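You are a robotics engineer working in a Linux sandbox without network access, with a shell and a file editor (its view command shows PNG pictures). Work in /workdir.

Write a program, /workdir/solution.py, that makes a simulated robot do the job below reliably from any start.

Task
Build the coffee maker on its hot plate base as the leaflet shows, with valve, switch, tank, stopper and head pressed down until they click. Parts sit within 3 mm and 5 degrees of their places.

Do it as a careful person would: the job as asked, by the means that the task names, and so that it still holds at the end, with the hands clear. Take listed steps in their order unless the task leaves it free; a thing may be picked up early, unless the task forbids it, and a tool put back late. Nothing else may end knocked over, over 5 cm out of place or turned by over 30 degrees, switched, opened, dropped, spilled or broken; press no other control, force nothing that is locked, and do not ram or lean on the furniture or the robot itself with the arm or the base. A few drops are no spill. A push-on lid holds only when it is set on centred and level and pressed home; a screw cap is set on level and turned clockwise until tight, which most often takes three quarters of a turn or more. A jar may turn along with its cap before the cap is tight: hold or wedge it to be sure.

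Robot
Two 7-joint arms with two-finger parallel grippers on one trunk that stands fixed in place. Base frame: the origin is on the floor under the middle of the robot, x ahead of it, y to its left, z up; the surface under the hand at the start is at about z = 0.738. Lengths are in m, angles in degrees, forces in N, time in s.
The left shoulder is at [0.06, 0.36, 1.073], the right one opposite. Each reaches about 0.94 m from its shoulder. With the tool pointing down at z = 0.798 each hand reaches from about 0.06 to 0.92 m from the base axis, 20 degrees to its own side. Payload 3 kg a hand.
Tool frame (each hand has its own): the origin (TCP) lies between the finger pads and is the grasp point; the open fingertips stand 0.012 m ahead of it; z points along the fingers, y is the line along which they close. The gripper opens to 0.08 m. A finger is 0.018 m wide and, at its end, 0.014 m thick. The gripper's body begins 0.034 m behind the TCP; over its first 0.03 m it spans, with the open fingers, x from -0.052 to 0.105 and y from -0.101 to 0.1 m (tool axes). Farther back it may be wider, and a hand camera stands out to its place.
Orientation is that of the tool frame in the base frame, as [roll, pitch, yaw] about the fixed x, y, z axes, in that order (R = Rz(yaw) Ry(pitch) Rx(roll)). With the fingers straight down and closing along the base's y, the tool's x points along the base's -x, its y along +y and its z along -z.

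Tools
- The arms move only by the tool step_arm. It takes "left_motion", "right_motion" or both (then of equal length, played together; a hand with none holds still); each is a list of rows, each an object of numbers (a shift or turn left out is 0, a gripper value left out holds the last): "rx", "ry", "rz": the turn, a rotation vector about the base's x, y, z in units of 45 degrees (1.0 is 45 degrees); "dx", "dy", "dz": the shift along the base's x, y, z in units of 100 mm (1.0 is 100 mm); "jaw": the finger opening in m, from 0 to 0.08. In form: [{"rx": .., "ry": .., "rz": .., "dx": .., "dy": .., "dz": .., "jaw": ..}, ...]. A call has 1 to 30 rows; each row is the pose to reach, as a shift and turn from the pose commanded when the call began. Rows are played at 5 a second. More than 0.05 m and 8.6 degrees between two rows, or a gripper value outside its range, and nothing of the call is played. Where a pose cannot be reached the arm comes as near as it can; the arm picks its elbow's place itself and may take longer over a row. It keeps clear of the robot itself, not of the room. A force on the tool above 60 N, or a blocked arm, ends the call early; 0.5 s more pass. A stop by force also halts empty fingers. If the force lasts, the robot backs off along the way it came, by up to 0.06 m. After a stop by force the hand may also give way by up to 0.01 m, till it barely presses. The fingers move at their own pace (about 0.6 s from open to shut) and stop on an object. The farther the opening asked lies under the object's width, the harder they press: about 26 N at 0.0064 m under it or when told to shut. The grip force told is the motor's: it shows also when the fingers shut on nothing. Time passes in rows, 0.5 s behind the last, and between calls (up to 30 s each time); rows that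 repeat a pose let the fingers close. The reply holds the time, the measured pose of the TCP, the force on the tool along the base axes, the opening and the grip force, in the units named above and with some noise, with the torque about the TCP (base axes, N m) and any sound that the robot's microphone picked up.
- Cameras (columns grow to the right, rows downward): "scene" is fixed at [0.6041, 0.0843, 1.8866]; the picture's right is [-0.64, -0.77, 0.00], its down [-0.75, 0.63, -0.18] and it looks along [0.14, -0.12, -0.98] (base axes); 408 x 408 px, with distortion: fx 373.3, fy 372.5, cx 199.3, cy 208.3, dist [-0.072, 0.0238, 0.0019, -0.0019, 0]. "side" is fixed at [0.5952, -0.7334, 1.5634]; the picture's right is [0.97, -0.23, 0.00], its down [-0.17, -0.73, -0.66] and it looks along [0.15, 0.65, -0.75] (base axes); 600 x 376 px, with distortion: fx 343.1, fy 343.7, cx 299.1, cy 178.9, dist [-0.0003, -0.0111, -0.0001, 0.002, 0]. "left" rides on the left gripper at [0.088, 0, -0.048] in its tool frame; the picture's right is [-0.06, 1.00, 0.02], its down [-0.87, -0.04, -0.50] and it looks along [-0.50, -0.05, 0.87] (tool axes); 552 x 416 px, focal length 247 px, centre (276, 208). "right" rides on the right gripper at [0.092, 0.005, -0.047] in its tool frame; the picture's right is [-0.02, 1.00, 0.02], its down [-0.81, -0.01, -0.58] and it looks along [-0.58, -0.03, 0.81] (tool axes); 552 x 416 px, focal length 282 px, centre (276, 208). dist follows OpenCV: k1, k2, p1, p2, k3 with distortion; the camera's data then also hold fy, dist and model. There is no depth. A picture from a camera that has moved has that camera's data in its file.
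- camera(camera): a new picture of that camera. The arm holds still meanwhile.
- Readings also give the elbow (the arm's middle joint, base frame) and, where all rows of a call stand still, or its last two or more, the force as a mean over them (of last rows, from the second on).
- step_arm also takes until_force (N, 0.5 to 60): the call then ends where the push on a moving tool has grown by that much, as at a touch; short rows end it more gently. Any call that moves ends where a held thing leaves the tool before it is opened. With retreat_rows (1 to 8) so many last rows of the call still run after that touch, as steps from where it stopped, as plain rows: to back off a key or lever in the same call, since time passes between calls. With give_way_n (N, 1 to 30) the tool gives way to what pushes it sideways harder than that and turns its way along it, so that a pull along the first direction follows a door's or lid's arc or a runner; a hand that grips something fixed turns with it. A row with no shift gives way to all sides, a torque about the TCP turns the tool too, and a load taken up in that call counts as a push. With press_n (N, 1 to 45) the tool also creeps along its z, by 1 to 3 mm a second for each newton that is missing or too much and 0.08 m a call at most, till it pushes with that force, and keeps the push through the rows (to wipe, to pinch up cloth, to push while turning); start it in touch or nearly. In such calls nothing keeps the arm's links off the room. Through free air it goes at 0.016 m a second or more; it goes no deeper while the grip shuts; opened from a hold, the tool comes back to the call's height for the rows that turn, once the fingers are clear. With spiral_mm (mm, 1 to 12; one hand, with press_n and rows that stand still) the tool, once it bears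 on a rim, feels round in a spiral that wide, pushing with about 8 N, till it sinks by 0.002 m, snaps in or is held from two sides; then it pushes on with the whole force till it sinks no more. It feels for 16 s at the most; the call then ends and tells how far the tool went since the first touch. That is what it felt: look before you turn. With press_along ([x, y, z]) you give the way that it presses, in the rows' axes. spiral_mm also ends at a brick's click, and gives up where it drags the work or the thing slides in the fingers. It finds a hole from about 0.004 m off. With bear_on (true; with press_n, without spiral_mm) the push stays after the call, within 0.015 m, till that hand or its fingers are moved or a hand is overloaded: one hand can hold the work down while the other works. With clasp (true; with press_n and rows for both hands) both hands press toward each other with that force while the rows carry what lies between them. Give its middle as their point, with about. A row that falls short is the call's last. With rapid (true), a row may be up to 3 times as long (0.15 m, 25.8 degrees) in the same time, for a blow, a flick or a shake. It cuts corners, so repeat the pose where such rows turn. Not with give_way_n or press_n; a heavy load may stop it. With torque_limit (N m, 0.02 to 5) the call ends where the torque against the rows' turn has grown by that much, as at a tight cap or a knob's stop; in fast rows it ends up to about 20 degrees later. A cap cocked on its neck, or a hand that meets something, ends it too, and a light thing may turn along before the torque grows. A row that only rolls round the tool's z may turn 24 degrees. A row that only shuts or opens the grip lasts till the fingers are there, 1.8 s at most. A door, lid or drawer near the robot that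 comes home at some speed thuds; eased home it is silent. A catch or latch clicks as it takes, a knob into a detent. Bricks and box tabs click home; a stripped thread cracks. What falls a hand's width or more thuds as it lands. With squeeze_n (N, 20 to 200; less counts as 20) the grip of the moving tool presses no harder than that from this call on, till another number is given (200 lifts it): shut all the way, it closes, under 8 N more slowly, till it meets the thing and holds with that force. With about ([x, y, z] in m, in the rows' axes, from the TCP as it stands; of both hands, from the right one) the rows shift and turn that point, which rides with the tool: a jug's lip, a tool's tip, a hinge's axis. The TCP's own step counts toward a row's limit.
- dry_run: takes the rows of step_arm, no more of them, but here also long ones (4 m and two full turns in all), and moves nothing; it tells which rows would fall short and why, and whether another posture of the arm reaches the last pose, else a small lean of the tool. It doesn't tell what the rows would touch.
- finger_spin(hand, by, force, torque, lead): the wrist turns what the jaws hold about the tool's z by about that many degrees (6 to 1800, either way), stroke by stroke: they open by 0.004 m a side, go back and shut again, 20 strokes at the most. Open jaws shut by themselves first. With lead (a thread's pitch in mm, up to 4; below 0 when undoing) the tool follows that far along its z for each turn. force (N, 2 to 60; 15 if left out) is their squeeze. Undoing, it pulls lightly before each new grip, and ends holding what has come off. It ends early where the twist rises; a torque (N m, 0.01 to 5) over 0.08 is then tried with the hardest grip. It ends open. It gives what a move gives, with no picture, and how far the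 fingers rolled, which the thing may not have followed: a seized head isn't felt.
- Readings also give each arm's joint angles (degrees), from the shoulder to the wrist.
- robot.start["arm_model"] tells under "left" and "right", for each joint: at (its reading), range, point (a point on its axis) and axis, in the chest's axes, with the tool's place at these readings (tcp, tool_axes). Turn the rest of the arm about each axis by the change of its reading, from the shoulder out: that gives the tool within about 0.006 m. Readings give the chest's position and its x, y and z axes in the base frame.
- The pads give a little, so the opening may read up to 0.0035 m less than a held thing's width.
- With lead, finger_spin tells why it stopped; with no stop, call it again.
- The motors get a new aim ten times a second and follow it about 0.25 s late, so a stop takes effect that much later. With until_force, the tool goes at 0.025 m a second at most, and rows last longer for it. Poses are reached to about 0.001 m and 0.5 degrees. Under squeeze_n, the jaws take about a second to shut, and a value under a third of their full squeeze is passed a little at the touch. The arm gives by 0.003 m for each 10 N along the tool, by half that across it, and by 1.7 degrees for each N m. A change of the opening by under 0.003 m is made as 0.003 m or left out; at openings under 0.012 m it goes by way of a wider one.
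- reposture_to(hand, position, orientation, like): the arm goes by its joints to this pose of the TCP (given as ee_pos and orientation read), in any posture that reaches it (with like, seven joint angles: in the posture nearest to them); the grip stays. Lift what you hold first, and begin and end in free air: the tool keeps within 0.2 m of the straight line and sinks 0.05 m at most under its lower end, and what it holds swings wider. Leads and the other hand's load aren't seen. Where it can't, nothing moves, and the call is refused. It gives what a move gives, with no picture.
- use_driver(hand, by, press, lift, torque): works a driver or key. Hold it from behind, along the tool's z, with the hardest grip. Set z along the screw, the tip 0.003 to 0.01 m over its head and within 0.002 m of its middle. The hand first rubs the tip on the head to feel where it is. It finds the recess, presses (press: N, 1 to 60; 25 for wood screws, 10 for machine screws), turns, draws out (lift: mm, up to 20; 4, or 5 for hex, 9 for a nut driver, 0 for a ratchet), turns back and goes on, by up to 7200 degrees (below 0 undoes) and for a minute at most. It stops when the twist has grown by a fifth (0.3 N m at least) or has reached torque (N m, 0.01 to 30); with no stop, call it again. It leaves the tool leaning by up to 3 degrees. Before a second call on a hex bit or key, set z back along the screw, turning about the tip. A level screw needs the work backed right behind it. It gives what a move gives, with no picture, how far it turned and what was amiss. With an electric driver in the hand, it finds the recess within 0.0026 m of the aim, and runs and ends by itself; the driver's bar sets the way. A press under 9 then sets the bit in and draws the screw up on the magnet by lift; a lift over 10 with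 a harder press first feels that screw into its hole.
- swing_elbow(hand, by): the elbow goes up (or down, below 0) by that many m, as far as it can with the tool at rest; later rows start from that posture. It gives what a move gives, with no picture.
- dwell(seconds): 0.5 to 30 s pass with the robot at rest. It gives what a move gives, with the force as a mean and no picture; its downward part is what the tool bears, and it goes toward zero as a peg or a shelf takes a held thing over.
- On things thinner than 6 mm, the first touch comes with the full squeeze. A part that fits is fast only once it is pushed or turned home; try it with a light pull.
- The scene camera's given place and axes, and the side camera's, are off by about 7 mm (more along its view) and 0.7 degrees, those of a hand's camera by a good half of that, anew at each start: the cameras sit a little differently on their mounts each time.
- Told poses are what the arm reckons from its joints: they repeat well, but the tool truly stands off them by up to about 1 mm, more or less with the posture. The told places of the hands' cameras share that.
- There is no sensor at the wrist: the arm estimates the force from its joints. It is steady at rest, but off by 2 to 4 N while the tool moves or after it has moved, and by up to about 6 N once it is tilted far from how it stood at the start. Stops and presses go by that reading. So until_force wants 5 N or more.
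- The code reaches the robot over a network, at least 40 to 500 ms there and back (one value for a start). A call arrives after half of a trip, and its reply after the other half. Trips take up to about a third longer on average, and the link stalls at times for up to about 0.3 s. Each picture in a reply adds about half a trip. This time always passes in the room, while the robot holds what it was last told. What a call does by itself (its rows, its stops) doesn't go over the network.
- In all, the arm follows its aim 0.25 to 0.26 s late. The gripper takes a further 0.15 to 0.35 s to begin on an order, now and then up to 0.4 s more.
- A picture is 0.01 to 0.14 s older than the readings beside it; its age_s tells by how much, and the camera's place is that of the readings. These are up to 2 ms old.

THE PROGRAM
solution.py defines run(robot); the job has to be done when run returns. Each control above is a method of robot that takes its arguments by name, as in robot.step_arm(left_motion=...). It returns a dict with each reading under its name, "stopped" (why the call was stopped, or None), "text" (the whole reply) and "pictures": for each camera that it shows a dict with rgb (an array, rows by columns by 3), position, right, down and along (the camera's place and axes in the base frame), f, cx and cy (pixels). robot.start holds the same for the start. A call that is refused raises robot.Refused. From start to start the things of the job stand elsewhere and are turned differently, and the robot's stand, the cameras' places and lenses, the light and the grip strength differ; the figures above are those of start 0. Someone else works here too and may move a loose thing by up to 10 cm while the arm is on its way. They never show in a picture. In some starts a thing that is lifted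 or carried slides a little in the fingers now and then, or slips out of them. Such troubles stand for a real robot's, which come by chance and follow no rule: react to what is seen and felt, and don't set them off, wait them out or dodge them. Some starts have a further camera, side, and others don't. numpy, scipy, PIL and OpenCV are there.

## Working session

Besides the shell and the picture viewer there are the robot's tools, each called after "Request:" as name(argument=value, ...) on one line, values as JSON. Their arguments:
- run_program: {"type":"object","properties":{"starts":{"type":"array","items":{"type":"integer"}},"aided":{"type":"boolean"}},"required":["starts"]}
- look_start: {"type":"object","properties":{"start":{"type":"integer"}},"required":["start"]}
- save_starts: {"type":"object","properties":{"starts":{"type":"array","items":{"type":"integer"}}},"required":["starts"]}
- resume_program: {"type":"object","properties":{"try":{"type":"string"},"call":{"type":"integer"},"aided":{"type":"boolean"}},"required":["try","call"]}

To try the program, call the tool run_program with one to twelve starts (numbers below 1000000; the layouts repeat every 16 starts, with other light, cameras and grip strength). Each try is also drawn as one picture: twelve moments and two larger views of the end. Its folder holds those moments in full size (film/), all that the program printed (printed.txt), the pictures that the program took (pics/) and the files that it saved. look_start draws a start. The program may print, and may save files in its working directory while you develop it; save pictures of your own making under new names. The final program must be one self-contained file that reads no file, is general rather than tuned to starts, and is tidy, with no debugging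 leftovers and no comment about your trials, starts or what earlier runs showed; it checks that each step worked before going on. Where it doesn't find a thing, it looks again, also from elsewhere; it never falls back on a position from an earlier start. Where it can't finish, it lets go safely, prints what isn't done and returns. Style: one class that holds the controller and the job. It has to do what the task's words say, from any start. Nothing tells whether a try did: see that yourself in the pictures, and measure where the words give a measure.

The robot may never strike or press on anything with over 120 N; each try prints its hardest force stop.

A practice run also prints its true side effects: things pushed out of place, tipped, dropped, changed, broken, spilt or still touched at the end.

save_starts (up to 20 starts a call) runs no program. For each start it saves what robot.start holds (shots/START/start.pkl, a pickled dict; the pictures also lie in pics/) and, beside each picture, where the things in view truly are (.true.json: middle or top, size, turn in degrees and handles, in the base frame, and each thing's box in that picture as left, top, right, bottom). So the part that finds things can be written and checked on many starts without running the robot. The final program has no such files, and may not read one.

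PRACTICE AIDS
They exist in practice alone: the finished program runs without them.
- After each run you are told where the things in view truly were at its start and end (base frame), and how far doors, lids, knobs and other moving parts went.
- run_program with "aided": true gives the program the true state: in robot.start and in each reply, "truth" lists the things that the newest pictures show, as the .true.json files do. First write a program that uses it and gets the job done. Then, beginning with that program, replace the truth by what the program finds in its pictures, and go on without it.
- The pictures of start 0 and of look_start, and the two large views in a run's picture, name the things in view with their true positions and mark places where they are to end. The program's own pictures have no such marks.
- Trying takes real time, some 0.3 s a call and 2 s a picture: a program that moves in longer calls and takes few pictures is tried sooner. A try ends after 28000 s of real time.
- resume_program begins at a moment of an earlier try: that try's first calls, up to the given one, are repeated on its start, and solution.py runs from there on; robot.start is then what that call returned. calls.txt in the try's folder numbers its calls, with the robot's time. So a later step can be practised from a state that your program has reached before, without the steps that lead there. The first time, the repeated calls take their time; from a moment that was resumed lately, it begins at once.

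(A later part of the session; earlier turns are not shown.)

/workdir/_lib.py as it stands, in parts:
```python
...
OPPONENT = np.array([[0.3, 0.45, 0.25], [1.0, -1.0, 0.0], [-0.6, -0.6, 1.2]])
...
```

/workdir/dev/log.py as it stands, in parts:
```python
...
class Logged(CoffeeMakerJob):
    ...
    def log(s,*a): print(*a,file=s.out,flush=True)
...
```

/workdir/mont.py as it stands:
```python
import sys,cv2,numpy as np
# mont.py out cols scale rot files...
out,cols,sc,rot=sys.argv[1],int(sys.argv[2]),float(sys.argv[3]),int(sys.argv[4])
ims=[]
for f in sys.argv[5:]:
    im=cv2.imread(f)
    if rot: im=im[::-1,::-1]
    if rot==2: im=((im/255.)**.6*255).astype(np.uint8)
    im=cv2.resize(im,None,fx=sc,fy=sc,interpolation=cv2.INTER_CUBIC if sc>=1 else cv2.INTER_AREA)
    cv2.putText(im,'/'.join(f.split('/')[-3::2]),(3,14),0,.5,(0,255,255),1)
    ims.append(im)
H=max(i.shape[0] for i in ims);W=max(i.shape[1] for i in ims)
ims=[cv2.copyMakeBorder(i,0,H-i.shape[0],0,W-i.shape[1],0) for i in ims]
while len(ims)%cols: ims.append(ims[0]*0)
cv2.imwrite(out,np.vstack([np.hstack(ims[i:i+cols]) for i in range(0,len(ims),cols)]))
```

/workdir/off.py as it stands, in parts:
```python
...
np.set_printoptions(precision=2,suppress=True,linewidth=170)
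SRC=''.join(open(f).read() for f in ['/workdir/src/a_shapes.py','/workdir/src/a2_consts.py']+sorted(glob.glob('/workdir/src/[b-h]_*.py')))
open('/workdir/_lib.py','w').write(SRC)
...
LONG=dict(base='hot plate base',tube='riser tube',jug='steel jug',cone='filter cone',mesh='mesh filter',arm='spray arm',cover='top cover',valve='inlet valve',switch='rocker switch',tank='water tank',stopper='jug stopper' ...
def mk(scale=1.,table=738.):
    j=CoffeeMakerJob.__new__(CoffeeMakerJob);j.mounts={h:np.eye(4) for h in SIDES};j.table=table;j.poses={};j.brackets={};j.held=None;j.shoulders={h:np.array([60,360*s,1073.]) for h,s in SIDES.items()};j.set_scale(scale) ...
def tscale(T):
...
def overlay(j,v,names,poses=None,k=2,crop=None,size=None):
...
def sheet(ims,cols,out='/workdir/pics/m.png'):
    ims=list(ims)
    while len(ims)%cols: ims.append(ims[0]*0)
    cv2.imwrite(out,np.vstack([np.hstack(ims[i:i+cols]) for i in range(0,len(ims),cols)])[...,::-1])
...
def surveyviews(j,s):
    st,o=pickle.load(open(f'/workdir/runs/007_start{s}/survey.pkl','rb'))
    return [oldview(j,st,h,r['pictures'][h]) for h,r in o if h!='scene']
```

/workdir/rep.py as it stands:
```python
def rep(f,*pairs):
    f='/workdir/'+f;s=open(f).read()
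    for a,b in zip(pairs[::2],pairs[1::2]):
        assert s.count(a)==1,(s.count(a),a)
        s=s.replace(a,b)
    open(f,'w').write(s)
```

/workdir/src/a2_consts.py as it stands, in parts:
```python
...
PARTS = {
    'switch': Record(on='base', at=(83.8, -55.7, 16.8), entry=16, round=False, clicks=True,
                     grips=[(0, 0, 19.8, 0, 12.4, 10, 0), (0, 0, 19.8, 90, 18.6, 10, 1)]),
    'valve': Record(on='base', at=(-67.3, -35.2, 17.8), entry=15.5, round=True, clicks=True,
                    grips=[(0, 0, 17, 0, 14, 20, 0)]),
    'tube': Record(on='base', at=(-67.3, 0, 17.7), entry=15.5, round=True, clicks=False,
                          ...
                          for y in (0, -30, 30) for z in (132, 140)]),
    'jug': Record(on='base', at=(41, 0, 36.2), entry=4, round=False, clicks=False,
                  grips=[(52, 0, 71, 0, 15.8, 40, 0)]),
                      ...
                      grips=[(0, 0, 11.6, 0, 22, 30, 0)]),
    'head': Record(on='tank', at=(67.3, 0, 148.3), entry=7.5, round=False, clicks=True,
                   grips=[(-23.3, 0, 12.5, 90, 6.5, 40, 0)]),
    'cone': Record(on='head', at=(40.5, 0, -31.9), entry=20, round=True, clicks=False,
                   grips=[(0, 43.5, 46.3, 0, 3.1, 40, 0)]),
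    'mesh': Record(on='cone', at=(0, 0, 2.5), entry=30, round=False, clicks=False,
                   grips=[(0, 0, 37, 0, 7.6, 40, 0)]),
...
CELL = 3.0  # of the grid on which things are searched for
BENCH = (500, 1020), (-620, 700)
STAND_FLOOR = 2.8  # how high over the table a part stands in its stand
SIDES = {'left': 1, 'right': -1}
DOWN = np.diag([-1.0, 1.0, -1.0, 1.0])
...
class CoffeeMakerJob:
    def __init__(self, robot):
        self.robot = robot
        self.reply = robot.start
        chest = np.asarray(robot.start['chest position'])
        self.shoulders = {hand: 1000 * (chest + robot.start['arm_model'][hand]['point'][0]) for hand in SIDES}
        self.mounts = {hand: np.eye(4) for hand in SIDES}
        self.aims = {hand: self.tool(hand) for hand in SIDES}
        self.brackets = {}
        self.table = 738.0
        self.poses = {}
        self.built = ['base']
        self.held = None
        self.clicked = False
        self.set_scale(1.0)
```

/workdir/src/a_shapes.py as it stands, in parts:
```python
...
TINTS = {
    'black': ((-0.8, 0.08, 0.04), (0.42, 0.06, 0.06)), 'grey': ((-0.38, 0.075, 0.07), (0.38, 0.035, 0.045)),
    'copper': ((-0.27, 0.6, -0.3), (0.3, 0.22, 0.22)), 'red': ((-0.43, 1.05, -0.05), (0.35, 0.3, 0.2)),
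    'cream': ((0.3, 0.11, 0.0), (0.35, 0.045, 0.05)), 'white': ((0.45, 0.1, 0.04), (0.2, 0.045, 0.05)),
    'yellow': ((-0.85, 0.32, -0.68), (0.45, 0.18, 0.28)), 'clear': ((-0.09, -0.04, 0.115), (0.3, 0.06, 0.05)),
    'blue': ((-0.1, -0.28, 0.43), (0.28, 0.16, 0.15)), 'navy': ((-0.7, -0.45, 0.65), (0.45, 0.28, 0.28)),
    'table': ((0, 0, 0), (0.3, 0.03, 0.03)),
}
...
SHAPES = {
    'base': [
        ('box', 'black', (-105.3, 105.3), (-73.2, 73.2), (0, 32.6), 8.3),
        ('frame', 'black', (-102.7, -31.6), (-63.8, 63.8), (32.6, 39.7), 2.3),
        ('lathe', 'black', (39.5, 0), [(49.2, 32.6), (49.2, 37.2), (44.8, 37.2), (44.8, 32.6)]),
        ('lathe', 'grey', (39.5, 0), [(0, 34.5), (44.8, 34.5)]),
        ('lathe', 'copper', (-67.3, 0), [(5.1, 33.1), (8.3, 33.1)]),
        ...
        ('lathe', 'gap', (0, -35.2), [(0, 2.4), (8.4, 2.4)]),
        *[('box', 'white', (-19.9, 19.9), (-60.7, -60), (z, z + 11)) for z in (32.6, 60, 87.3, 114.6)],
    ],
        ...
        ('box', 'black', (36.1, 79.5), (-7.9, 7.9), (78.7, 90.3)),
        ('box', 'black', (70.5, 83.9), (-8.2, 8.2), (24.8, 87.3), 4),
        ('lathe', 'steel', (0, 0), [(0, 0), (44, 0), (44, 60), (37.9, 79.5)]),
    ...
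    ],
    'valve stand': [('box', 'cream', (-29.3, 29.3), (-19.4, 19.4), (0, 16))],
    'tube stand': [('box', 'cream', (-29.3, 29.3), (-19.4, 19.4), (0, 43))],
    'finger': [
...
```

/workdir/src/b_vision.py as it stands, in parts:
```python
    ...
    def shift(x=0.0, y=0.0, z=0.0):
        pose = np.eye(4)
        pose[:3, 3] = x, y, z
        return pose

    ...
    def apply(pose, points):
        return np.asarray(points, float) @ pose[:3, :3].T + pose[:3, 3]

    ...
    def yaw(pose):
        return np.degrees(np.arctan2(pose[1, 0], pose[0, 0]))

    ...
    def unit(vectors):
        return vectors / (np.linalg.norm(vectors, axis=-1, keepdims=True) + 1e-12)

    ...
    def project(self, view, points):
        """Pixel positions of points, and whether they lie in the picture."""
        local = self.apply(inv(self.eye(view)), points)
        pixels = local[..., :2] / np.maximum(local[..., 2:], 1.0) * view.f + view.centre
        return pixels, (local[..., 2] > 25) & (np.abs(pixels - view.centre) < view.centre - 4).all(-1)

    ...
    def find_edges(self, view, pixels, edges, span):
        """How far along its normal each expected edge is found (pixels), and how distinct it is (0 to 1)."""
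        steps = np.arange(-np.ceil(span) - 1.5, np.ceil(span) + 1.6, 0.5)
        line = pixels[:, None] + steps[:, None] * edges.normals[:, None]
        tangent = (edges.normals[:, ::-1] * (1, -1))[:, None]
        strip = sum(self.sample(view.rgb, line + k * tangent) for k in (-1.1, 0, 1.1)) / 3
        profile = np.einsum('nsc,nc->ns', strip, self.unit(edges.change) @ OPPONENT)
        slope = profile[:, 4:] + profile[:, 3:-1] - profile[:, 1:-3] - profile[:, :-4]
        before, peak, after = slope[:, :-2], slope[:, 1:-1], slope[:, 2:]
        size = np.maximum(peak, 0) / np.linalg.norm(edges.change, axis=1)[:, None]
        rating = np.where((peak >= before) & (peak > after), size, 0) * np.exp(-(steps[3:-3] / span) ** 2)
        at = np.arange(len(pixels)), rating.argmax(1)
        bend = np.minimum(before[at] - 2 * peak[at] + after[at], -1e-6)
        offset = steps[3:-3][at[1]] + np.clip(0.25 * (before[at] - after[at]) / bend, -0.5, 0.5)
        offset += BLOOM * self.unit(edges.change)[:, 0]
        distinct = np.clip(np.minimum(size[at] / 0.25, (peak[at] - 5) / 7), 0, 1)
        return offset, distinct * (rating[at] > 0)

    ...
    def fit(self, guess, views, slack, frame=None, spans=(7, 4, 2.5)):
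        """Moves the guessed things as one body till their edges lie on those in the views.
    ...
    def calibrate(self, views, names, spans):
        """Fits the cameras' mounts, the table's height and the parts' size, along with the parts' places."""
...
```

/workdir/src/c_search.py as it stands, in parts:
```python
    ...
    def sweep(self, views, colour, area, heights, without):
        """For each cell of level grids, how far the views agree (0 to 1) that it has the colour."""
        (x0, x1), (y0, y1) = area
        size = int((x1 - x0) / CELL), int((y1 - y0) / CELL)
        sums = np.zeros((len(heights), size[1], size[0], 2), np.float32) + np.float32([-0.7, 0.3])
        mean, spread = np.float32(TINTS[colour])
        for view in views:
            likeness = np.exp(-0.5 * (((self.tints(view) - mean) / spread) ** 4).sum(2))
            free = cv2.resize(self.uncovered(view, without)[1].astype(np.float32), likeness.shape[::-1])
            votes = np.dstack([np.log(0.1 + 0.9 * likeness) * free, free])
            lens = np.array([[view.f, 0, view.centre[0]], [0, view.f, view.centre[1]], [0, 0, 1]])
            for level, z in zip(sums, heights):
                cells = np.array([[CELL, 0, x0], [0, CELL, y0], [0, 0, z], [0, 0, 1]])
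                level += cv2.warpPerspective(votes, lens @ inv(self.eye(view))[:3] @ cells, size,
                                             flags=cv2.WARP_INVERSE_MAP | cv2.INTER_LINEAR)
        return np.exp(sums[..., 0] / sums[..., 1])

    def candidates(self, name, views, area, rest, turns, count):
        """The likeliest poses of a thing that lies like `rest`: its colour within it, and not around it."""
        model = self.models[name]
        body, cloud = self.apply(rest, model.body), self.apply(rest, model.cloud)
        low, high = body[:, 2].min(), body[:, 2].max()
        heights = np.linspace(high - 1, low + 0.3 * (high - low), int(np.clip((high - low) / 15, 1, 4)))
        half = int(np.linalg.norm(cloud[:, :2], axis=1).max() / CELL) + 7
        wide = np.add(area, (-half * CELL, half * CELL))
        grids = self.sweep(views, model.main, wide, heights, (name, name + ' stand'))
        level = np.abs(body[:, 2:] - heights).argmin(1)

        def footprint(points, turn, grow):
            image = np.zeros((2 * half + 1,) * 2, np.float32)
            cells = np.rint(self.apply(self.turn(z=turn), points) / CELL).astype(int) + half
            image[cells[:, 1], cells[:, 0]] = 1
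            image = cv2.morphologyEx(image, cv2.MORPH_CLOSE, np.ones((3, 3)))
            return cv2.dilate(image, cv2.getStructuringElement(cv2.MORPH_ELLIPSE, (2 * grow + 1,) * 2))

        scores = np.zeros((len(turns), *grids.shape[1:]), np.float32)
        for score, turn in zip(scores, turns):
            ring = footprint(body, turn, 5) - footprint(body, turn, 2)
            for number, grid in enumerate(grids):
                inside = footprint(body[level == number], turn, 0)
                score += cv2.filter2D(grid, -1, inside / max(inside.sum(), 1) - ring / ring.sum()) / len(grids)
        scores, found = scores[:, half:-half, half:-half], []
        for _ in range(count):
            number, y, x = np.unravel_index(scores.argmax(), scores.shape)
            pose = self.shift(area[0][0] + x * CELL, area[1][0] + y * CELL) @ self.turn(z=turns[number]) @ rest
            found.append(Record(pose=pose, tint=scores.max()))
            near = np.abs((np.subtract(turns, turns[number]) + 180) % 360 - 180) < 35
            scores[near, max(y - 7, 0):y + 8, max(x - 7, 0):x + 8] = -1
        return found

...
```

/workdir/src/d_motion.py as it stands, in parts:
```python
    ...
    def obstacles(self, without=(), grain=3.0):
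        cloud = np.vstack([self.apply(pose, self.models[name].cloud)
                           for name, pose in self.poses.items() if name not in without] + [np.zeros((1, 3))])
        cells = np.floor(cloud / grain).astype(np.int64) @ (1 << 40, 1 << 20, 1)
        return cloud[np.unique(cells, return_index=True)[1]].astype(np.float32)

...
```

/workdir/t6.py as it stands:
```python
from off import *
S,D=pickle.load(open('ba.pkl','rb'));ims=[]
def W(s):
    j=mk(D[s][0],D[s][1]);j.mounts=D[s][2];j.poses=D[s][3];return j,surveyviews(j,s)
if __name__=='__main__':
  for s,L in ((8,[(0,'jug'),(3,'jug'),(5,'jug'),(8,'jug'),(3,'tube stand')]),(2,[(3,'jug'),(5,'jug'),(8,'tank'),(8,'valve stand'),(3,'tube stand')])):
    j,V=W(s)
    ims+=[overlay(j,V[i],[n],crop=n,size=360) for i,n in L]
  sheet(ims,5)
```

```bash
cd /workdir && export OMP_NUM_THREADS=1; python3 - <<'E'
from rep import rep
rep('src/a_shapes.py',"(-19.9, 19.9), (-60.7, -60), (z, z + 11)) for z in (32.6, 60, 87.3, 114.6)","(-19.5, 19.5), (-60.7, -60), (z, z + 10.4)) for z in (33.2, 60.6, 87.9, 115.3)",
"(-29.3, 29.3), (-19.4, 19.4), (0, 16)","(-29, 29), (-19, 19), (0, 15.8)","(-29.3, 29.3), (-19.4, 19.4), (0, 43)","(-29, 29), (-19, 19), (0, 43.8)",
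"(-8.2, 8.2), (24.8, 87.3), 4)","(-8.8, 8.8), (25, 87.3), 4.7)",
"('lathe', 'black', (39.5, 0), [(49.2, 32.6), (49.2, 37.2), (44.8, 37.2), (44.8, 32.6)])","('lathe', 'black', (39.2, 0), [(49.3, 32.6), (49.3, 37.2), (44.7, 37.2), (44.7, 32.6)])",
"(39.5, 0), [(0, 34.5), (44.8, 34.5)]","(39.2, 0), [(0, 35.9), (44.7, 35.9)]")
rep('src/a2_consts.py',"at=(41, 0, 36.2)","at=(39.3, 0, 36.2)","at=(67.3, 0, 148.3)","at=(66.4, 0, 147.8)","at=(40.5, 0, -31.9)","at=(40.5, 0, -31.2)","at=(0, 0, 2.5)","at=(0, 0, 3)",
"BENCH = (500, 1020), (-620, 700)\n","BENCH = (500, 1020), (-620, 700)\nBACK_OF_BENCH = (760, 1200), (-700, 780)\n")
s=open('src/c_search.py').read()
s=s[:s.index("        scores, found = scores[:, half")]+'''        scores = scores[:, half:-half, half:-half]
        for _ in range(5):
            _, y, x = np.unravel_index(scores.argmax(), scores.shape)
            place, tints, poses = self.shift(area[0][0] + x * CELL, area[1][0] + y * CELL), scores[:, y, x], []
            tint = tints.max()
            while tints.max() >= tint - 0.2 * abs(tint):
                turn = turns[tints.argmax()]
                poses.append(place @ self.turn(z=turn) @ rest)
                tints[np.abs((turns - turn + 180) % 360 - 180) < 15] = -9
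            yield tint, poses
            scores[:, max(y - 6, 0):y + 7, max(x - 6, 0):x + 7] = -1

    def search(self, name, views, area=BENCH, rest=None, rise=0):
        """The best fit of a thing anywhere in an area of the table."""
        if rest is None:
            rest = self.shift(z=self.table + STAND_FLOOR * (name + ' stand' in SHAPES))
        spins = name in PARTS and PARTS[name].round and abs(rest[2, 2]) > 0.99
        best = Record(pose=None, score=0, count=0, tint=0, merit=-1)
        for tint, poses in self.candidates(name, views, area, rest, np.arange(0, 360, 360 if spins else 6)):
            if tint < (0.85 if best.score > 0.7 else 0.4) * best.tint:
                break
            for pose in poses:
                fitted = self.fit({name: pose}, views, (6, 6, rise, 0, 0, 0 if spins else 8))
                fitted.tint, fitted.merit = tint, fitted.score + 0.3 * tint + 0.15 * np.log(1 + fitted.count)
                best = max(best, fitted, key=lambda found: found.merit)
        return best

    def map_backdrop(self, views):
        """Points on the faces of the leaflet, which leans back from its foot, and of the crate."""
        walls = []
        for colour, lean, top in (('white', 0.55, 265), ('navy', 0, 135)):
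            mask = np.uint8(self.sweep(views, colour, BACK_OF_BENCH, [self.table], ())[0] > 0.3)
            for step, size in ((cv2.MORPH_CLOSE, 7), (cv2.MORPH_OPEN, 11)):
                mask = cv2.morphologyEx(mask, step, np.ones((size, size)))
            count, labels, stats, _ = cv2.connectedComponentsWithStats(mask)
            if count > 1:
                mask = labels == 1 + stats[1:, cv2.CC_STAT_AREA].argmax()
                rows = np.flatnonzero(mask.any(1))
                foot = np.c_[CELL * mask[rows].argmax(1), CELL * rows, 0 * rows] + (*np.min(BACK_OF_BENCH, 1), self.table)
                walls += [foot + (lean * z, 0, z) for z in range(0, top, 8)]
        self.backdrop = np.vstack([self.backdrop] + walls)
'''
s=s.replace("def candidates(self, name, views, area, rest, turns, count):","def candidates(self, name, views, area, rest, turns):").replace('"""The likeliest poses of a thing that lies like `rest`: its colour within it, and not around it."""','"""The likeliest places, each with its likely poses: the thing\'s colour within it, and not around it."""')
open('src/c_search.py','w').write(s)
rep('src/a2_consts.py',"        self.poses = {}\n","        self.poses = {}\n        self.backdrop = np.zeros((1, 3))\n")
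rep('src/d_motion.py',"+ [np.zeros((1, 3))])","+ [self.backdrop])")
rep('off.py',"j.poses={};","j.poses={};j.backdrop=np.zeros((1,3));")
E
cat > t5.py <<'E'
from off import *
S,D=pickle.load(open('ba.pkl','rb'));ims=[]
for s in map(int,sys.argv[2:]):
    j=mk(.99,738.);V=surveyviews(j,s);V=[V[i] for i in(0,2,3,5,6,8,9,11)];t=time.time();o=[]
    c0=j.calibrate(V,[],(24,24,12,6,3))
    for n in['base','cover','head','cone','mesh','stopper','tube','valve','tube stand','valve stand','jug','tank','switch','arm']:
        if 'stand' in n: f=j.search(n,V,j.poses[n.split()[0]][:2,3:]+(-9,9))
        else: f=j.search(n,V,rise=8*(n=='base'))
        j.poses[n]=f.pose
        if n=='base': j.table=f.pose[2,3];c1=j.calibrate(V,['base'],(12,12,8,8,5,3,3))
        if n in D[s][3]:
            e=inv(D[s][3][n])@j.poses[n];y=0 if n in PARTS and PARTS[n].round else j.yaw(e)
            if n in('cover','mesh','switch') or 'stand' in n: y=(y+90)%180-90
            o.append('%s %.0f/%.0f'%(n[:3],f.score*100,f.tint*100)+(' BAD%s'%np.r_[e[:2,3],y].round() if np.linalg.norm(e[:2,3])>3 or abs(y)>4 else ''))
    c2=j.calibrate(V,list(LONG),(4,3,2,2));j.map_backdrop(V);np.save(f'pics/back{s}.npy',j.backdrop)
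    print(s,*o,'cal %.2f %.2f %.2f'%(c0,c1,c2),'%.3f %.1f'%(j.scale-D[s][0],j.table-D[s][1]),'%.0fs'%(time.time()-t),flush=True)
    for i in(0,3,7):
        im=overlay(j,V[i],[],k=.5)[::-1,::-1].copy();px,ok=j.project(V[i],j.backdrop[::3]);px=(px[ok]*.5).astype(int);im[px[:,1],px[:,0]]=(255,0,0);ims.append(im[::-1,::-1])
sheet(ims,6,sys.argv[1])
E
python3 t5.py pics/a.png 0 1 2 3 4 5 & python3 t5.py pics/b.png 6 7 8 11 12 13; wait; python3 mont.py pics/m.png 1 1 0 pics/a.png pics/b.png
```

```text
0 bas 52/43 cov 100/50 hea 77/18 con 75/26 mes 94/14 sto 89/55 tub 68/40 val 77/23 tub 96/53 val 83/54 jug 19/36 BAD[117. 128.  47.] tan 89/32 swi 95/15 arm 86/55 cal 0.97 0.97 0.91 -0.001 0.0 26s
6 bas 79/28 cov 93/46 hea 84/10 con 90/34 mes 89/13 sto 89/59 tub 75/26 val 76/21 tub 73/20 val 70/15 jug 19/32 BAD[ 167. -250.  -31.] tan 89/35 swi 98/46 arm 79/33 cal 0.96 0.94 0.91 -0.002 0.8 26s
7 bas 77/36 cov 93/40 hea 81/8 con 81/26 mes 95/16 sto 92/59 tub 73/18 val 76/19 tub 98/55 val 83/50 jug 14/29 BAD[ -33.  -62. -154.] tan 90/29 swi 98/32 arm 85/59 cal 0.95 0.93 0.90 -0.004 -0.0 23s
1 bas 80/22 cov 98/30 hea 71/8 con 83/34 mes 90/15 sto 91/51 tub 74/43 val 74/21 tub 93/45 val 81/54 jug 10/33 BAD[ -6. -58.  73.] tan 76/21 swi 95/18 BAD[ 0.  0. -5.] arm 78/51 cal 0.95 0.92 0.83 -0.002 -0.1 24s
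8 bas 60/34 cov 97/55 hea 80/12 con 86/32 mes 89/16 sto 89/58 tub 71/33 val 73/28 tub 76/34 val 79/58 jug 19/31 BAD[  8. 180. 117.] tan 70/19 swi 99/35 arm 82/40 cal 0.96 0.96 0.89 -0.002 -0.4 26s
2 bas 43/48 cov 99/62 hea 77/13 con 87/33 mes 86/17 sto 85/59 tub 72/41 val 75/17 tub 60/36 val 63/58 jug 16/38 BAD[275. -12.  61.] tan 49/18 swi 98/28 arm 72/27 cal 0.96 0.98 0.84 -0.001 -0.5 26s
3 bas 46/43 cov 97/59 hea 83/16 con 77/28 mes 93/14 sto 86/51 tub 76/50 val 72/17 tub 96/47 val 82/40 jug 20/38 BAD[91. 95. 51.] tan 93/30 swi 87/39 BAD[ 0.  0. -7.] arm 77/48 cal 0.98 0.97 0.90 -0.003 0.8 25s
11 bas 55/33 cov 87/46 hea 76/12 con 78/23 mes 92/16 sto 92/62 tub 71/28 val 75/26 tub 77/23 val 76/41 jug 28/32 BAD[ 119.  236. -108.] tan 86/36 swi 99/40 arm 78/31 cal 0.97 0.94 0.92 -0.001 -0.3 25s
12 bas 54/36 cov 98/55 hea 17/8 BAD[739.  26.  65.] con 40/18 mes 76/14 sto 93/58 tub 70/25 val 79/29 tub 50/21 val 61/50 jug 16/29 BAD[-66. -21.  43.] tan 93/27 swi 96/28 arm 74/33 cal 0.90 0.91 0.76 -0.003 0.3 27s
4 bas 40/44 cov 93/54 hea 11/9 BAD[637. -34.  61.] con 78/21 mes 80/14 sto 86/15 tub 69/20 val 78/28 tub 98/55 val 85/55 jug 21/30 BAD[ 46. 164.  -7.] tan 91/37 swi 92/7 arm 86/50 cal 0.90 0.91 0.77 -0.001 -0.1 29s
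13 bas 60/28 cov 98/38 hea 76/9 con 74/28 mes 80/13 sto 87/36 tub 71/35 val 75/15 tub 86/38 val 78/32 jug 38/34 BAD[ 189.  -12. -167.] tan 86/24 swi 97/35 arm 74/44 cal 0.96 0.92 0.90 -0.003 0.9 24s
5 bas 83/35 cov 98/56 hea 10/7 BAD[787. -75. -61.] con 61/25 mes 92/14 sto 88/49 tub 65/40 val 78/24 tub 89/39 val 88/60 jug 17/31 BAD[-65. -14.  36.] tan 59/7 swi 94/37 arm 81/49 cal 0.79 0.94 0.73 -0.003 0.3 28s
```

View /workdir/pics/m.png

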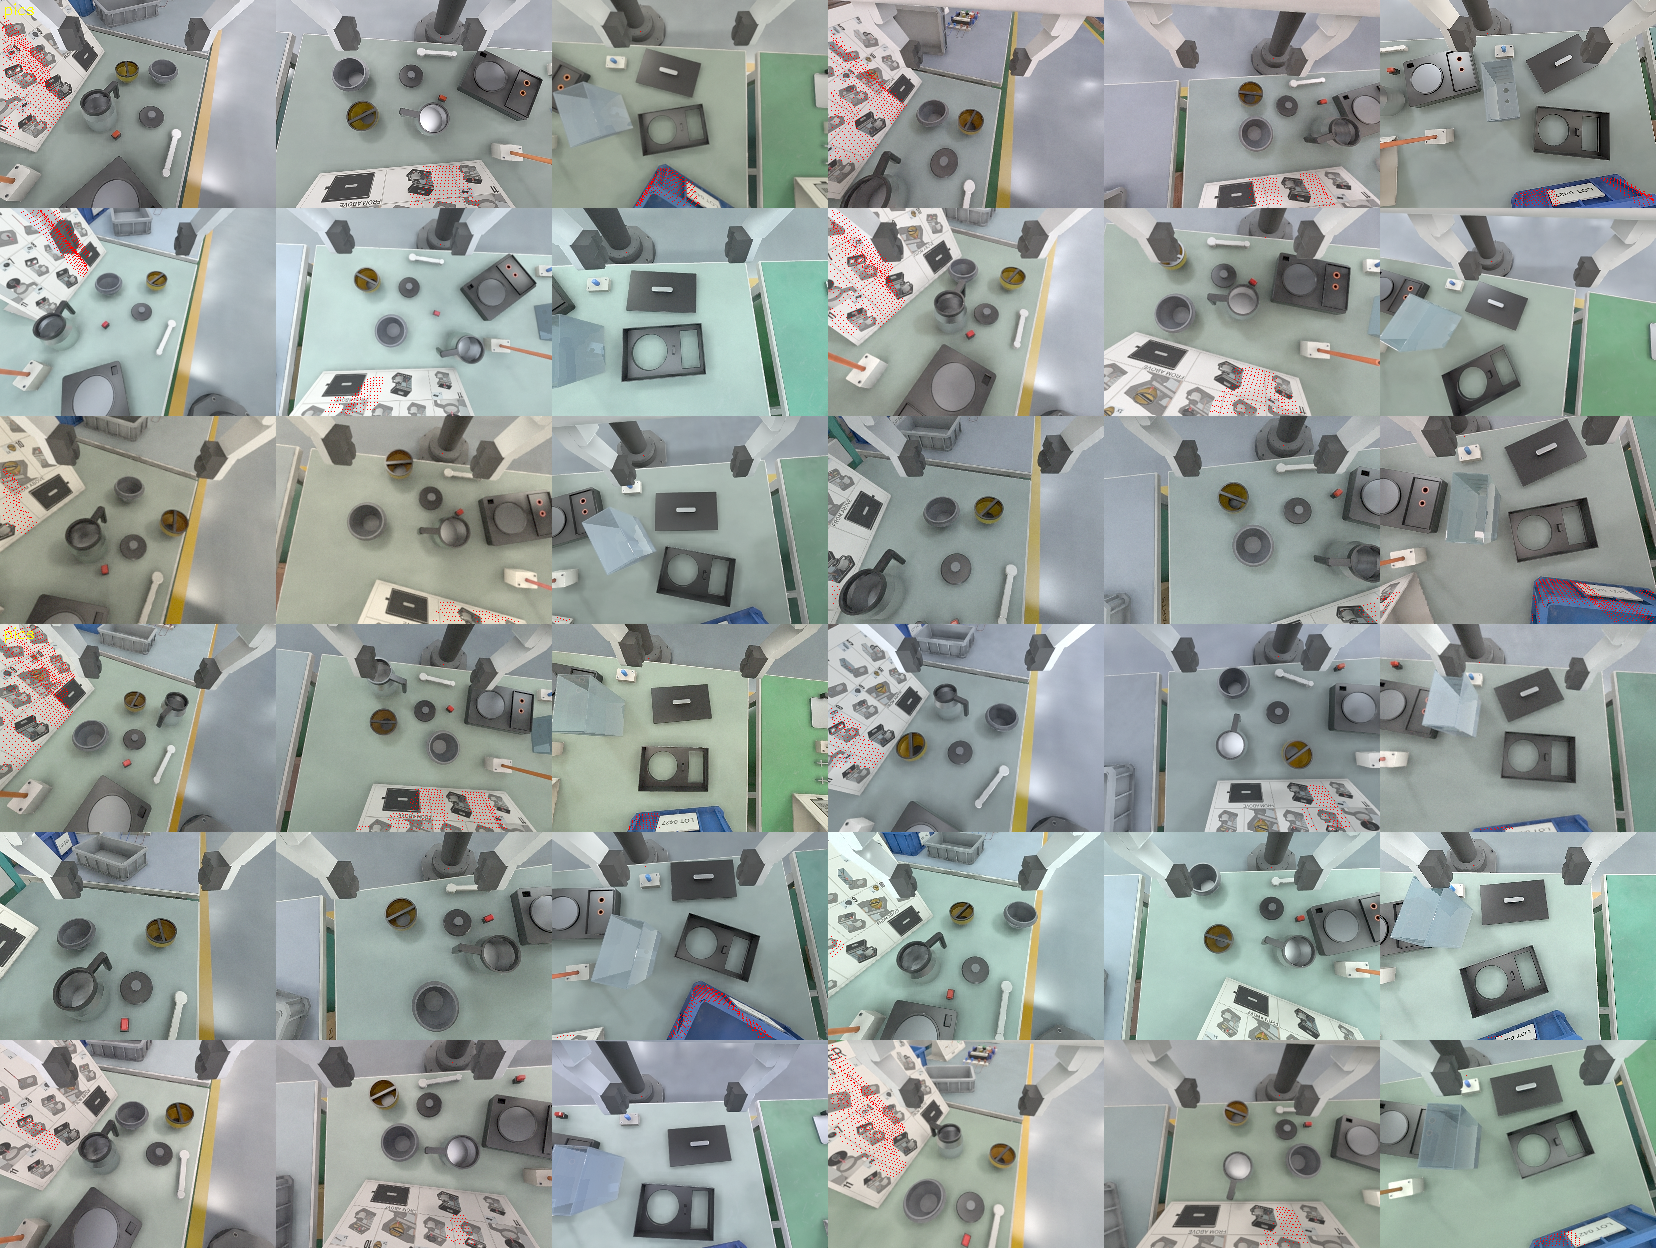

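```bash
cd /workdir && export OMP_NUM_THREADS=1; python3 - <<'E'
from rep import rep
rep('src/c_search.py',"""            for number, grid in enumerate(grids):
                inside = footprint(body[level == number], turn, 0)
                score += cv2.filter2D(grid, -1, inside / max(inside.sum(), 1) - ring / ring.sum()) / len(grids)
""","""            slices = [footprint(body[np.abs(body[:, 2] - z) < 5], turn, 0) for z in heights]
            for grid, inside in zip(grids, slices):
                score += cv2.filter2D(grid, -1, inside - ring * inside.sum() / ring.sum()) / np.sum(slices)
""","        level = np.abs(body[:, 2:] - heights).argmin(1)\n","")
E
cat > t8.py <<'E'
from t6 import *
for s in map(int,sys.argv[1:]):
    j,V=W(s);V=[V[i] for i in(0,2,3,5,6,8,9,11)];P=j.poses;j.poses={};o=[]
    for n in['base','cover','tank','stopper','cone','mesh','tube','valve','switch','arm','head','jug']:
        rest=j.shift(z=P[n][2,3]);spins=n in PARTS and PARTS[n].round
        C=list(j.candidates(n,V,BENCH,rest,np.arange(0,360,360 if spins else 6)))
        d=[np.linalg.norm((p[0]-P[n])[:2,3]) for t,p in C];k=int(np.argmin(d));y=0 if spins else min(abs(j.yaw(inv(P[n])@p)) for p in C[k][1])
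        o.append('%s %s%.0f/%.0f d%.0f y%.0f'%(n[:3],'#%d '%k if k else '',100*C[k][0],100*C[k==0][0],d[k],y));j.poses[n]=P[n]
    print(s,*o,sep='|',flush=True)
E
python3 t8.py 0 2 4 5 & python3 t8.py 7 8 12 13; wait
```

```text
0|bas 44/30 d1 y1|cov 50/38 d2 y1|tan 32/20 d1 y1|sto 54/34 d4 y0|con 27/22 d2 y0|mes 15/12 d7 y8|tub 41/10 d1 y0|val 23/2 d1 y0|swi 15/0 d3 y5|arm 54/40 d0 y3|hea 25/20 d3 y1|jug 24/23 d1 y0
7|bas #1 34/37 d11 y1|cov 40/32 d2 y1|tan 27/17 d4 y5|sto 59/33 d2 y0|con 27/10 d2 y0|mes 15/11 d4 y5|tub 19/5 d1 y0|val 19/14 d3 y0|swi 32/0 d2 y8|arm 60/42 d0 y3|hea 15/13 d3 y2|jug 21/18 d1 y1
2|bas 51/39 d6 y0|cov 62/44 d1 y0|tan 18/14 d1 y4|sto 60/34 d2 y0|con 33/25 d2 y0|mes 17/12 d7 y3|tub 41/5 d1 y0|val 17/1 d1 y0|swi 29/0 d3 y0|arm 27/20 d2 y2|hea 22/17 d4 y1|jug 23/22 d1 y1
8|bas 37/26 d2 y1|cov 54/41 d3 y3|tan 18/16 d1 y1|sto 57/35 d1 y0|con 31/19 d1 y0|mes 15/10 d7 y11|tub 33/9 d2 y0|val 32/13 d2 y0|swi 36/0 d1 y4|arm 38/28 d2 y3|hea 20/16 d2 y1|jug 21/20 d2 y0
4|bas 44/39 d8 y0|cov 53/40 d1 y2|tan 37/24 d2 y3|sto 59/30 d3 y0|con 21/15 d2 y0|mes 14/13 d5 y11|tub 20/10 d1 y0|val 28/0 d1 y0|swi 37/0 d1 y5|arm 49/37 d3 y2|hea #2 12/14 d679 y2|jug 21/19 d2 y4
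12|bas 36/33 d6 y0|cov 55/41 d3 y3|tan 28/18 d1 y1|sto 58/31 d3 y0|con 17/11 d3 y0|mes 13/8 d7 y6|tub 22/9 d4 y0|val 31/0 d2 y0|swi 29/0 d1 y5|arm 32/24 d0 y1|hea #1 12/14 d752 y97|jug 22/17 d2 y2
5|bas 37/29 d1 y3|cov 55/40 d2 y3|tan 6/5 d2 y2|sto 50/35 d2 y0|con 30/20 d0 y0|mes 15/11 d7 y9|tub 40/16 d2 y0|val 26/9 d1 y0|swi 38/0 d2 y6|arm 49/37 d2 y2|hea 19/16 d2 y0|jug #1 21/21 d47 y90
13|bas 34/24 d2 y1|cov 37/26 d3 y3|tan 24/15 d0 y2|sto 35/31 d2 y0|con 26/14 d3 y0|mes 14/9 d9 y6|tub 35/9 d1 y0|val 15/6 d1 y0|swi 35/0 d1 y9|arm #1 43/44 d1 y1|hea 21/15 d3 y2|jug 27/23 d2 y3
```

```bash
cd /workdir && export OMP_NUM_THREADS=1; python3 - <<'E'
from rep import rep
rep('src/c_search.py',"np.float32([-0.7, 0.3])","np.float32([-0.23, 0.1]) * len(views)","(('white', 0.55, 265)","(('paper', 0.55, 265)","np.flatnonzero(mask.any(1))","np.flatnonzero(mask.argmax(1))","for _ in range(5):","for _ in range(8):")
rep('src/a_shapes.py',"'table': ((0, 0, 0), (0.3, 0.03, 0.03)),","'paper': ((0, 0.11, 0.02), (1.2, 0.06, 0.06)),")
rep('t5.py',"V=[V[i] for i in(0,2,3,5,6,8,9,11)];","","for i in(0,3,7)","for i in(0,5,11)","k=.5)","k=.4)","px[ok]*.5","px[ok]*.4","['base','cover','head','cone','mesh','stopper','tube','valve','tube stand','valve stand','jug','tank','switch','arm']","['base','cover','tank','stopper','cone','mesh','tube','valve','tube stand','valve stand','switch','arm','head','jug']",
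"'%s %.0f/%.0f'%(n[:3],f.score*100,f.tint*100)","'%s%.0f'%(n[:2],f.score*100)","sheet(ims,6,","sheet(ims,9,")
E
python3 t5.py pics/a.png 0 1 2 3 4 5 & python3 t5.py pics/b.png 6 7 8 11 12 13; wait; python3 mont.py pics/m.png 1 1 0 pics/a.png pics/b.png
```

```text
6 ba76 co94 ta89 st90 co89 me90 tu77 va77 tu77 va69 sw98 ar76 he96 ju88 cal 0.97 0.95 0.94 -0.002 0.8 31s
0 ba51 co99 ta90 st90 co81 me95 tu67 va76 tu97 va80 sw96 ar80 he90 ju88 cal 0.97 0.97 0.94 -0.001 0.0 35s
7 ba82 co86 ta90 st90 co82 me96 tu75 va75 tu98 va83 sw97 ar84 he96 ju91 cal 0.96 0.92 0.94 -0.004 -0.1 31s
1 ba86 co97 ta74 st91 co83 me90 tu71 va75 tu93 va80 sw97 ar77 he93 ju86 cal 0.95 0.93 0.91 -0.002 0.2 30s
8 ba59 co97 ta72 st88 co90 me91 tu69 va73 tu86 va81 sw98 ar78 he93 ju90 cal 0.97 0.97 0.92 -0.001 -0.4 34s
2 ba45 co97 ta47 st88 co89 me89 tu74 va76 tu63 va61 sw96 ar73 he89 ju88 cal 0.96 0.97 0.87 -0.001 -0.4 38s
11 ba55 co86 ta81 st91 co83 me93 tu70 va79 tu82 va75 sw97 ar75 he94 ju90 cal 0.98 0.95 0.93 -0.000 -0.1 35s
3 ba43 co94 ta92 st86 co74 me95 tu73 va74 tu95 va80 sw93 ar76 he95 ju86 cal 0.99 0.97 0.94 -0.003 0.5 36s
12 ba51 co99 ta93 st92 co87 me82 tu72 va79 tu57 va61 sw97 ar73 he17 BAD[689.  93. 143.] ju86 cal 0.91 0.93 0.86 -0.003 0.4 36s
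4 ba41 co90 ta91 st92 co78 me84 tu63 va75 tu95 va79 sw91 ar79 he95 ju84 cal 0.93 0.92 0.91 -0.002 0.2 40s
13 ba61 co94 ta87 st86 co76 me82 tu73 va74 tu85 va79 sw98 ar70 he94 ju81 cal 0.98 0.93 0.91 -0.003 0.9 33s
5 ba80 co97 ta63 st89 co85 me94 tu68 va76 tu87 va86 sw94 ar77 he93 ju84 cal 0.79 0.95 0.90 -0.003 0.5 33s
```

View /workdir/pics/m.png

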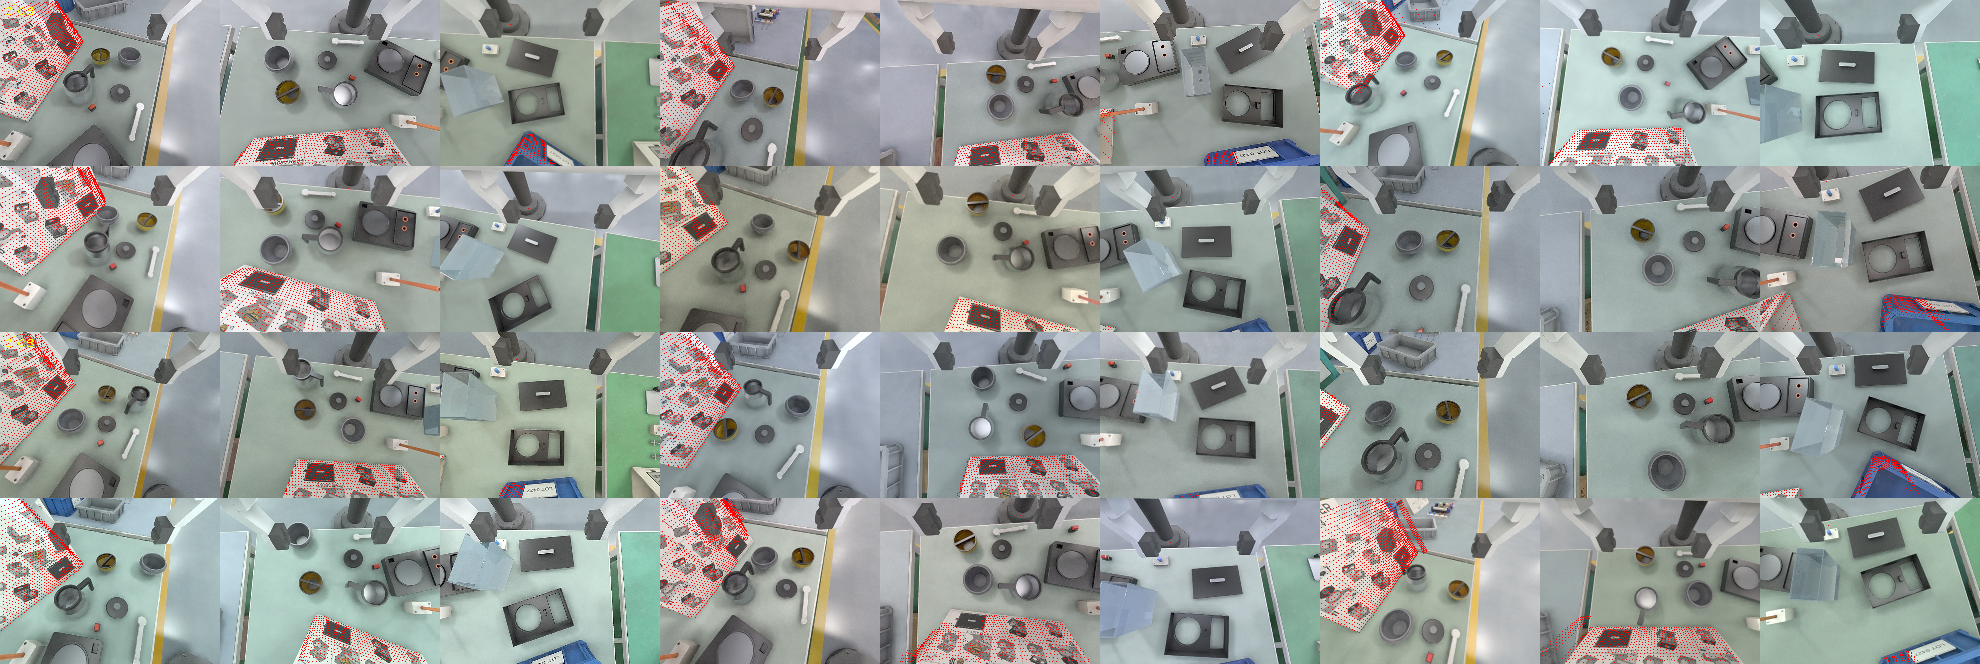

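```bash
cd /workdir && export OMP_NUM_THREADS=1; cat > t7.py <<'E'
from t6 import *
j,V=W(12);ims=[];P=j.poses;j.poses={}
for i in(6,7,8,11):
    mean, spread = np.float32(TINTS['black']);T=j.tints(V[i]);l=np.exp(-0.5 * (((T - mean) / spread) ** 4).sum(2))
    px,ok=j.project(V[i],j.apply(P['head'],j.models['head'].body));px=px[ok].astype(int);print(np.percentile(T[px[:,1],px[:,0]],[20,50,80],axis=0).T.ravel())
    ims.append(cv2.resize(np.uint8(np.dstack([l*255,V[i].rgb[...,1],V[i].rgb[...,2]]))[::-1,::-1],(330,330)))
for s in(2,5):
    j,V=W(s);j.poses['tank']=j.fit({'tank':j.poses['tank']},V,(3,3,0,0,0,3)).pose
    ims+=[overlay(j,V[i],['tank'],crop='tank',size=330) for i in(2,6,8,10)]
sheet(ims,4)
E
python3 t7.py
```

```text
[-1.43 -1.11 -0.71 -0.04 -0.02  0.02  0.01  0.02  0.04]
[-1.42 -1.18 -0.66 -0.03 -0.01  0.03  0.01  0.02  0.05]
[-1.21 -0.87 -0.54 -0.04 -0.01  0.06  0.02  0.03  0.05]
[-1.28 -1.09 -0.71  0.    0.02  0.04  0.03  0.05  0.07]
```

View /workdir/pics/m.png

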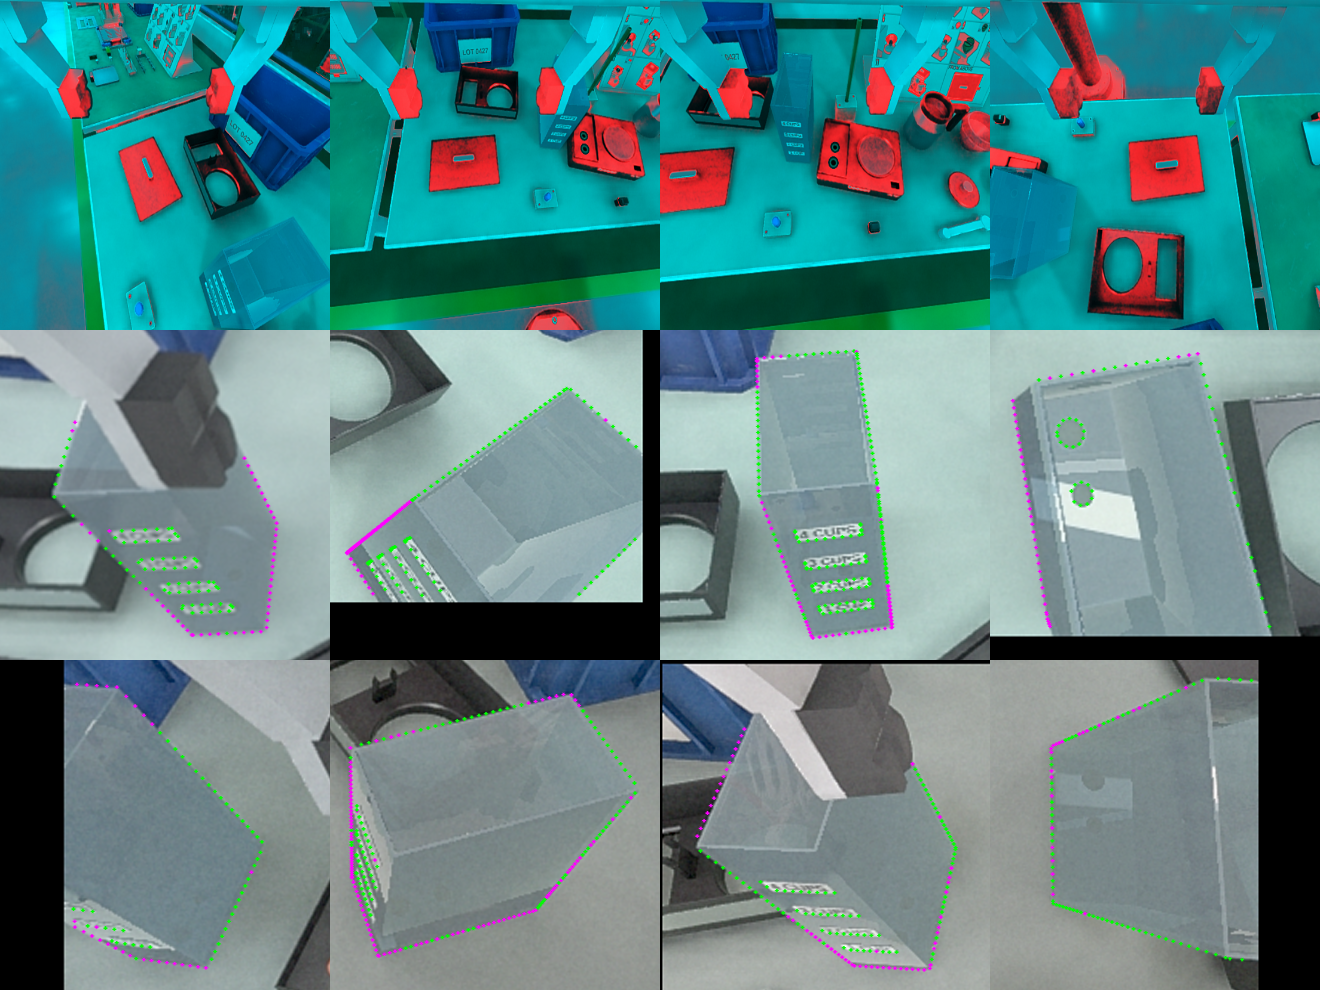

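```bash
cd /workdir && export OMP_NUM_THREADS=1; python3 - <<'E'
from rep import rep
rep('src/a_shapes.py',"((-0.8, 0.08, 0.04), (0.42, 0.06, 0.06))","((-1.05, 0.05, 0.04), (0.7, 0.09, 0.06))")
rep('src/b_vision.py',"""        profile = np.einsum('nsc,nc->ns', strip, self.unit(edges.change) @ OPPONENT)
        slope = profile[:, 4:] + profile[:, 3:-1] - profile[:, 1:-3] - profile[:, :-4]
""","""        slopes = (strip[:, 4:] + strip[:, 3:-1] - strip[:, 1:-3] - strip[:, :-4]) @ OPPONENT.T
        way = self.unit(edges.change)
        # Where only the hue is expected to change, a step in brightness counts either way.
        slope = np.einsum('nsc,nc->ns', slopes, way) + 0.7 * np.abs(slopes[..., 0]) * (np.abs(way[:, :1]) < 0.12)
""","BLOOM * self.unit(edges.change)[:, 0]","BLOOM * way[:, 0]")
E
python3 t5.py pics/a.png 0 1 2 3 4 5 & python3 t5.py pics/b.png 6 7 8 11 12 13; wait
```

```text
6 ba76 co94 ta97 st90 co89 me90 tu77 va77 tu77 va69 sw98 ar76 he96 ju88 cal 0.97 0.95 0.95 -0.002 0.7 30s
0 ba51 co99 ta94 st90 co81 me95 tu67 va76 tu97 va80 sw96 ar80 he90 ju87 cal 0.97 0.97 0.95 -0.001 -0.0 35s
7 ba82 co86 ta92 st90 co82 me96 tu75 va75 tu98 va83 sw96 ar84 he96 ju91 cal 0.96 0.92 0.94 -0.004 -0.1 34s
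1 ba86 co97 ta95 st91 co83 me90 tu71 va74 tu93 va80 sw97 ar77 he93 ju86 cal 0.95 0.93 0.93 -0.002 0.2 36s
8 ba58 co97 ta89 st88 co90 me91 tu69 va73 tu86 va81 sw98 ar78 he93 ju90 cal 0.97 0.97 0.94 -0.002 -0.4 36s
2 ba45 co97 ta92 st88 co89 me89 tu74 va76 tu63 va61 sw96 ar73 he89 ju88 cal 0.96 0.97 0.93 -0.001 -0.4 34s
11 ba55 co86 ta96 st91 co83 me93 tu70 va79 tu82 va75 sw97 ar75 he94 ju90 cal 0.98 0.95 0.95 -0.000 -0.1 35s
3 ba43 co94 ta93 st86 co74 me95 tu73 va74 tu95 va80 sw92 ar76 he95 ju86 cal 0.99 0.97 0.94 -0.003 0.4 36s
12 ba51 co99 ta98 st92 co86 me82 tu72 va79 tu57 va61 sw97 ar73 he93 ju87 cal 0.91 0.93 0.93 -0.003 0.3 39s
4 ba42 co90 ta91 st92 co78 me84 tu63 va75 tu95 va79 sw91 ar79 he95 ju83 cal 0.93 0.92 0.91 -0.002 0.2 37s
13 ba61 co94 ta95 st86 co76 me82 tu73 va74 tu85 va79 sw98 ar70 he94 ju81 cal 0.98 0.93 0.92 -0.003 0.9 33s
5 ba80 co97 ta92 st89 co85 me94 tu68 va76 tu87 va86 sw94 ar77 he93 ju84 cal 0.79 0.95 0.93 -0.003 0.5 32s
```

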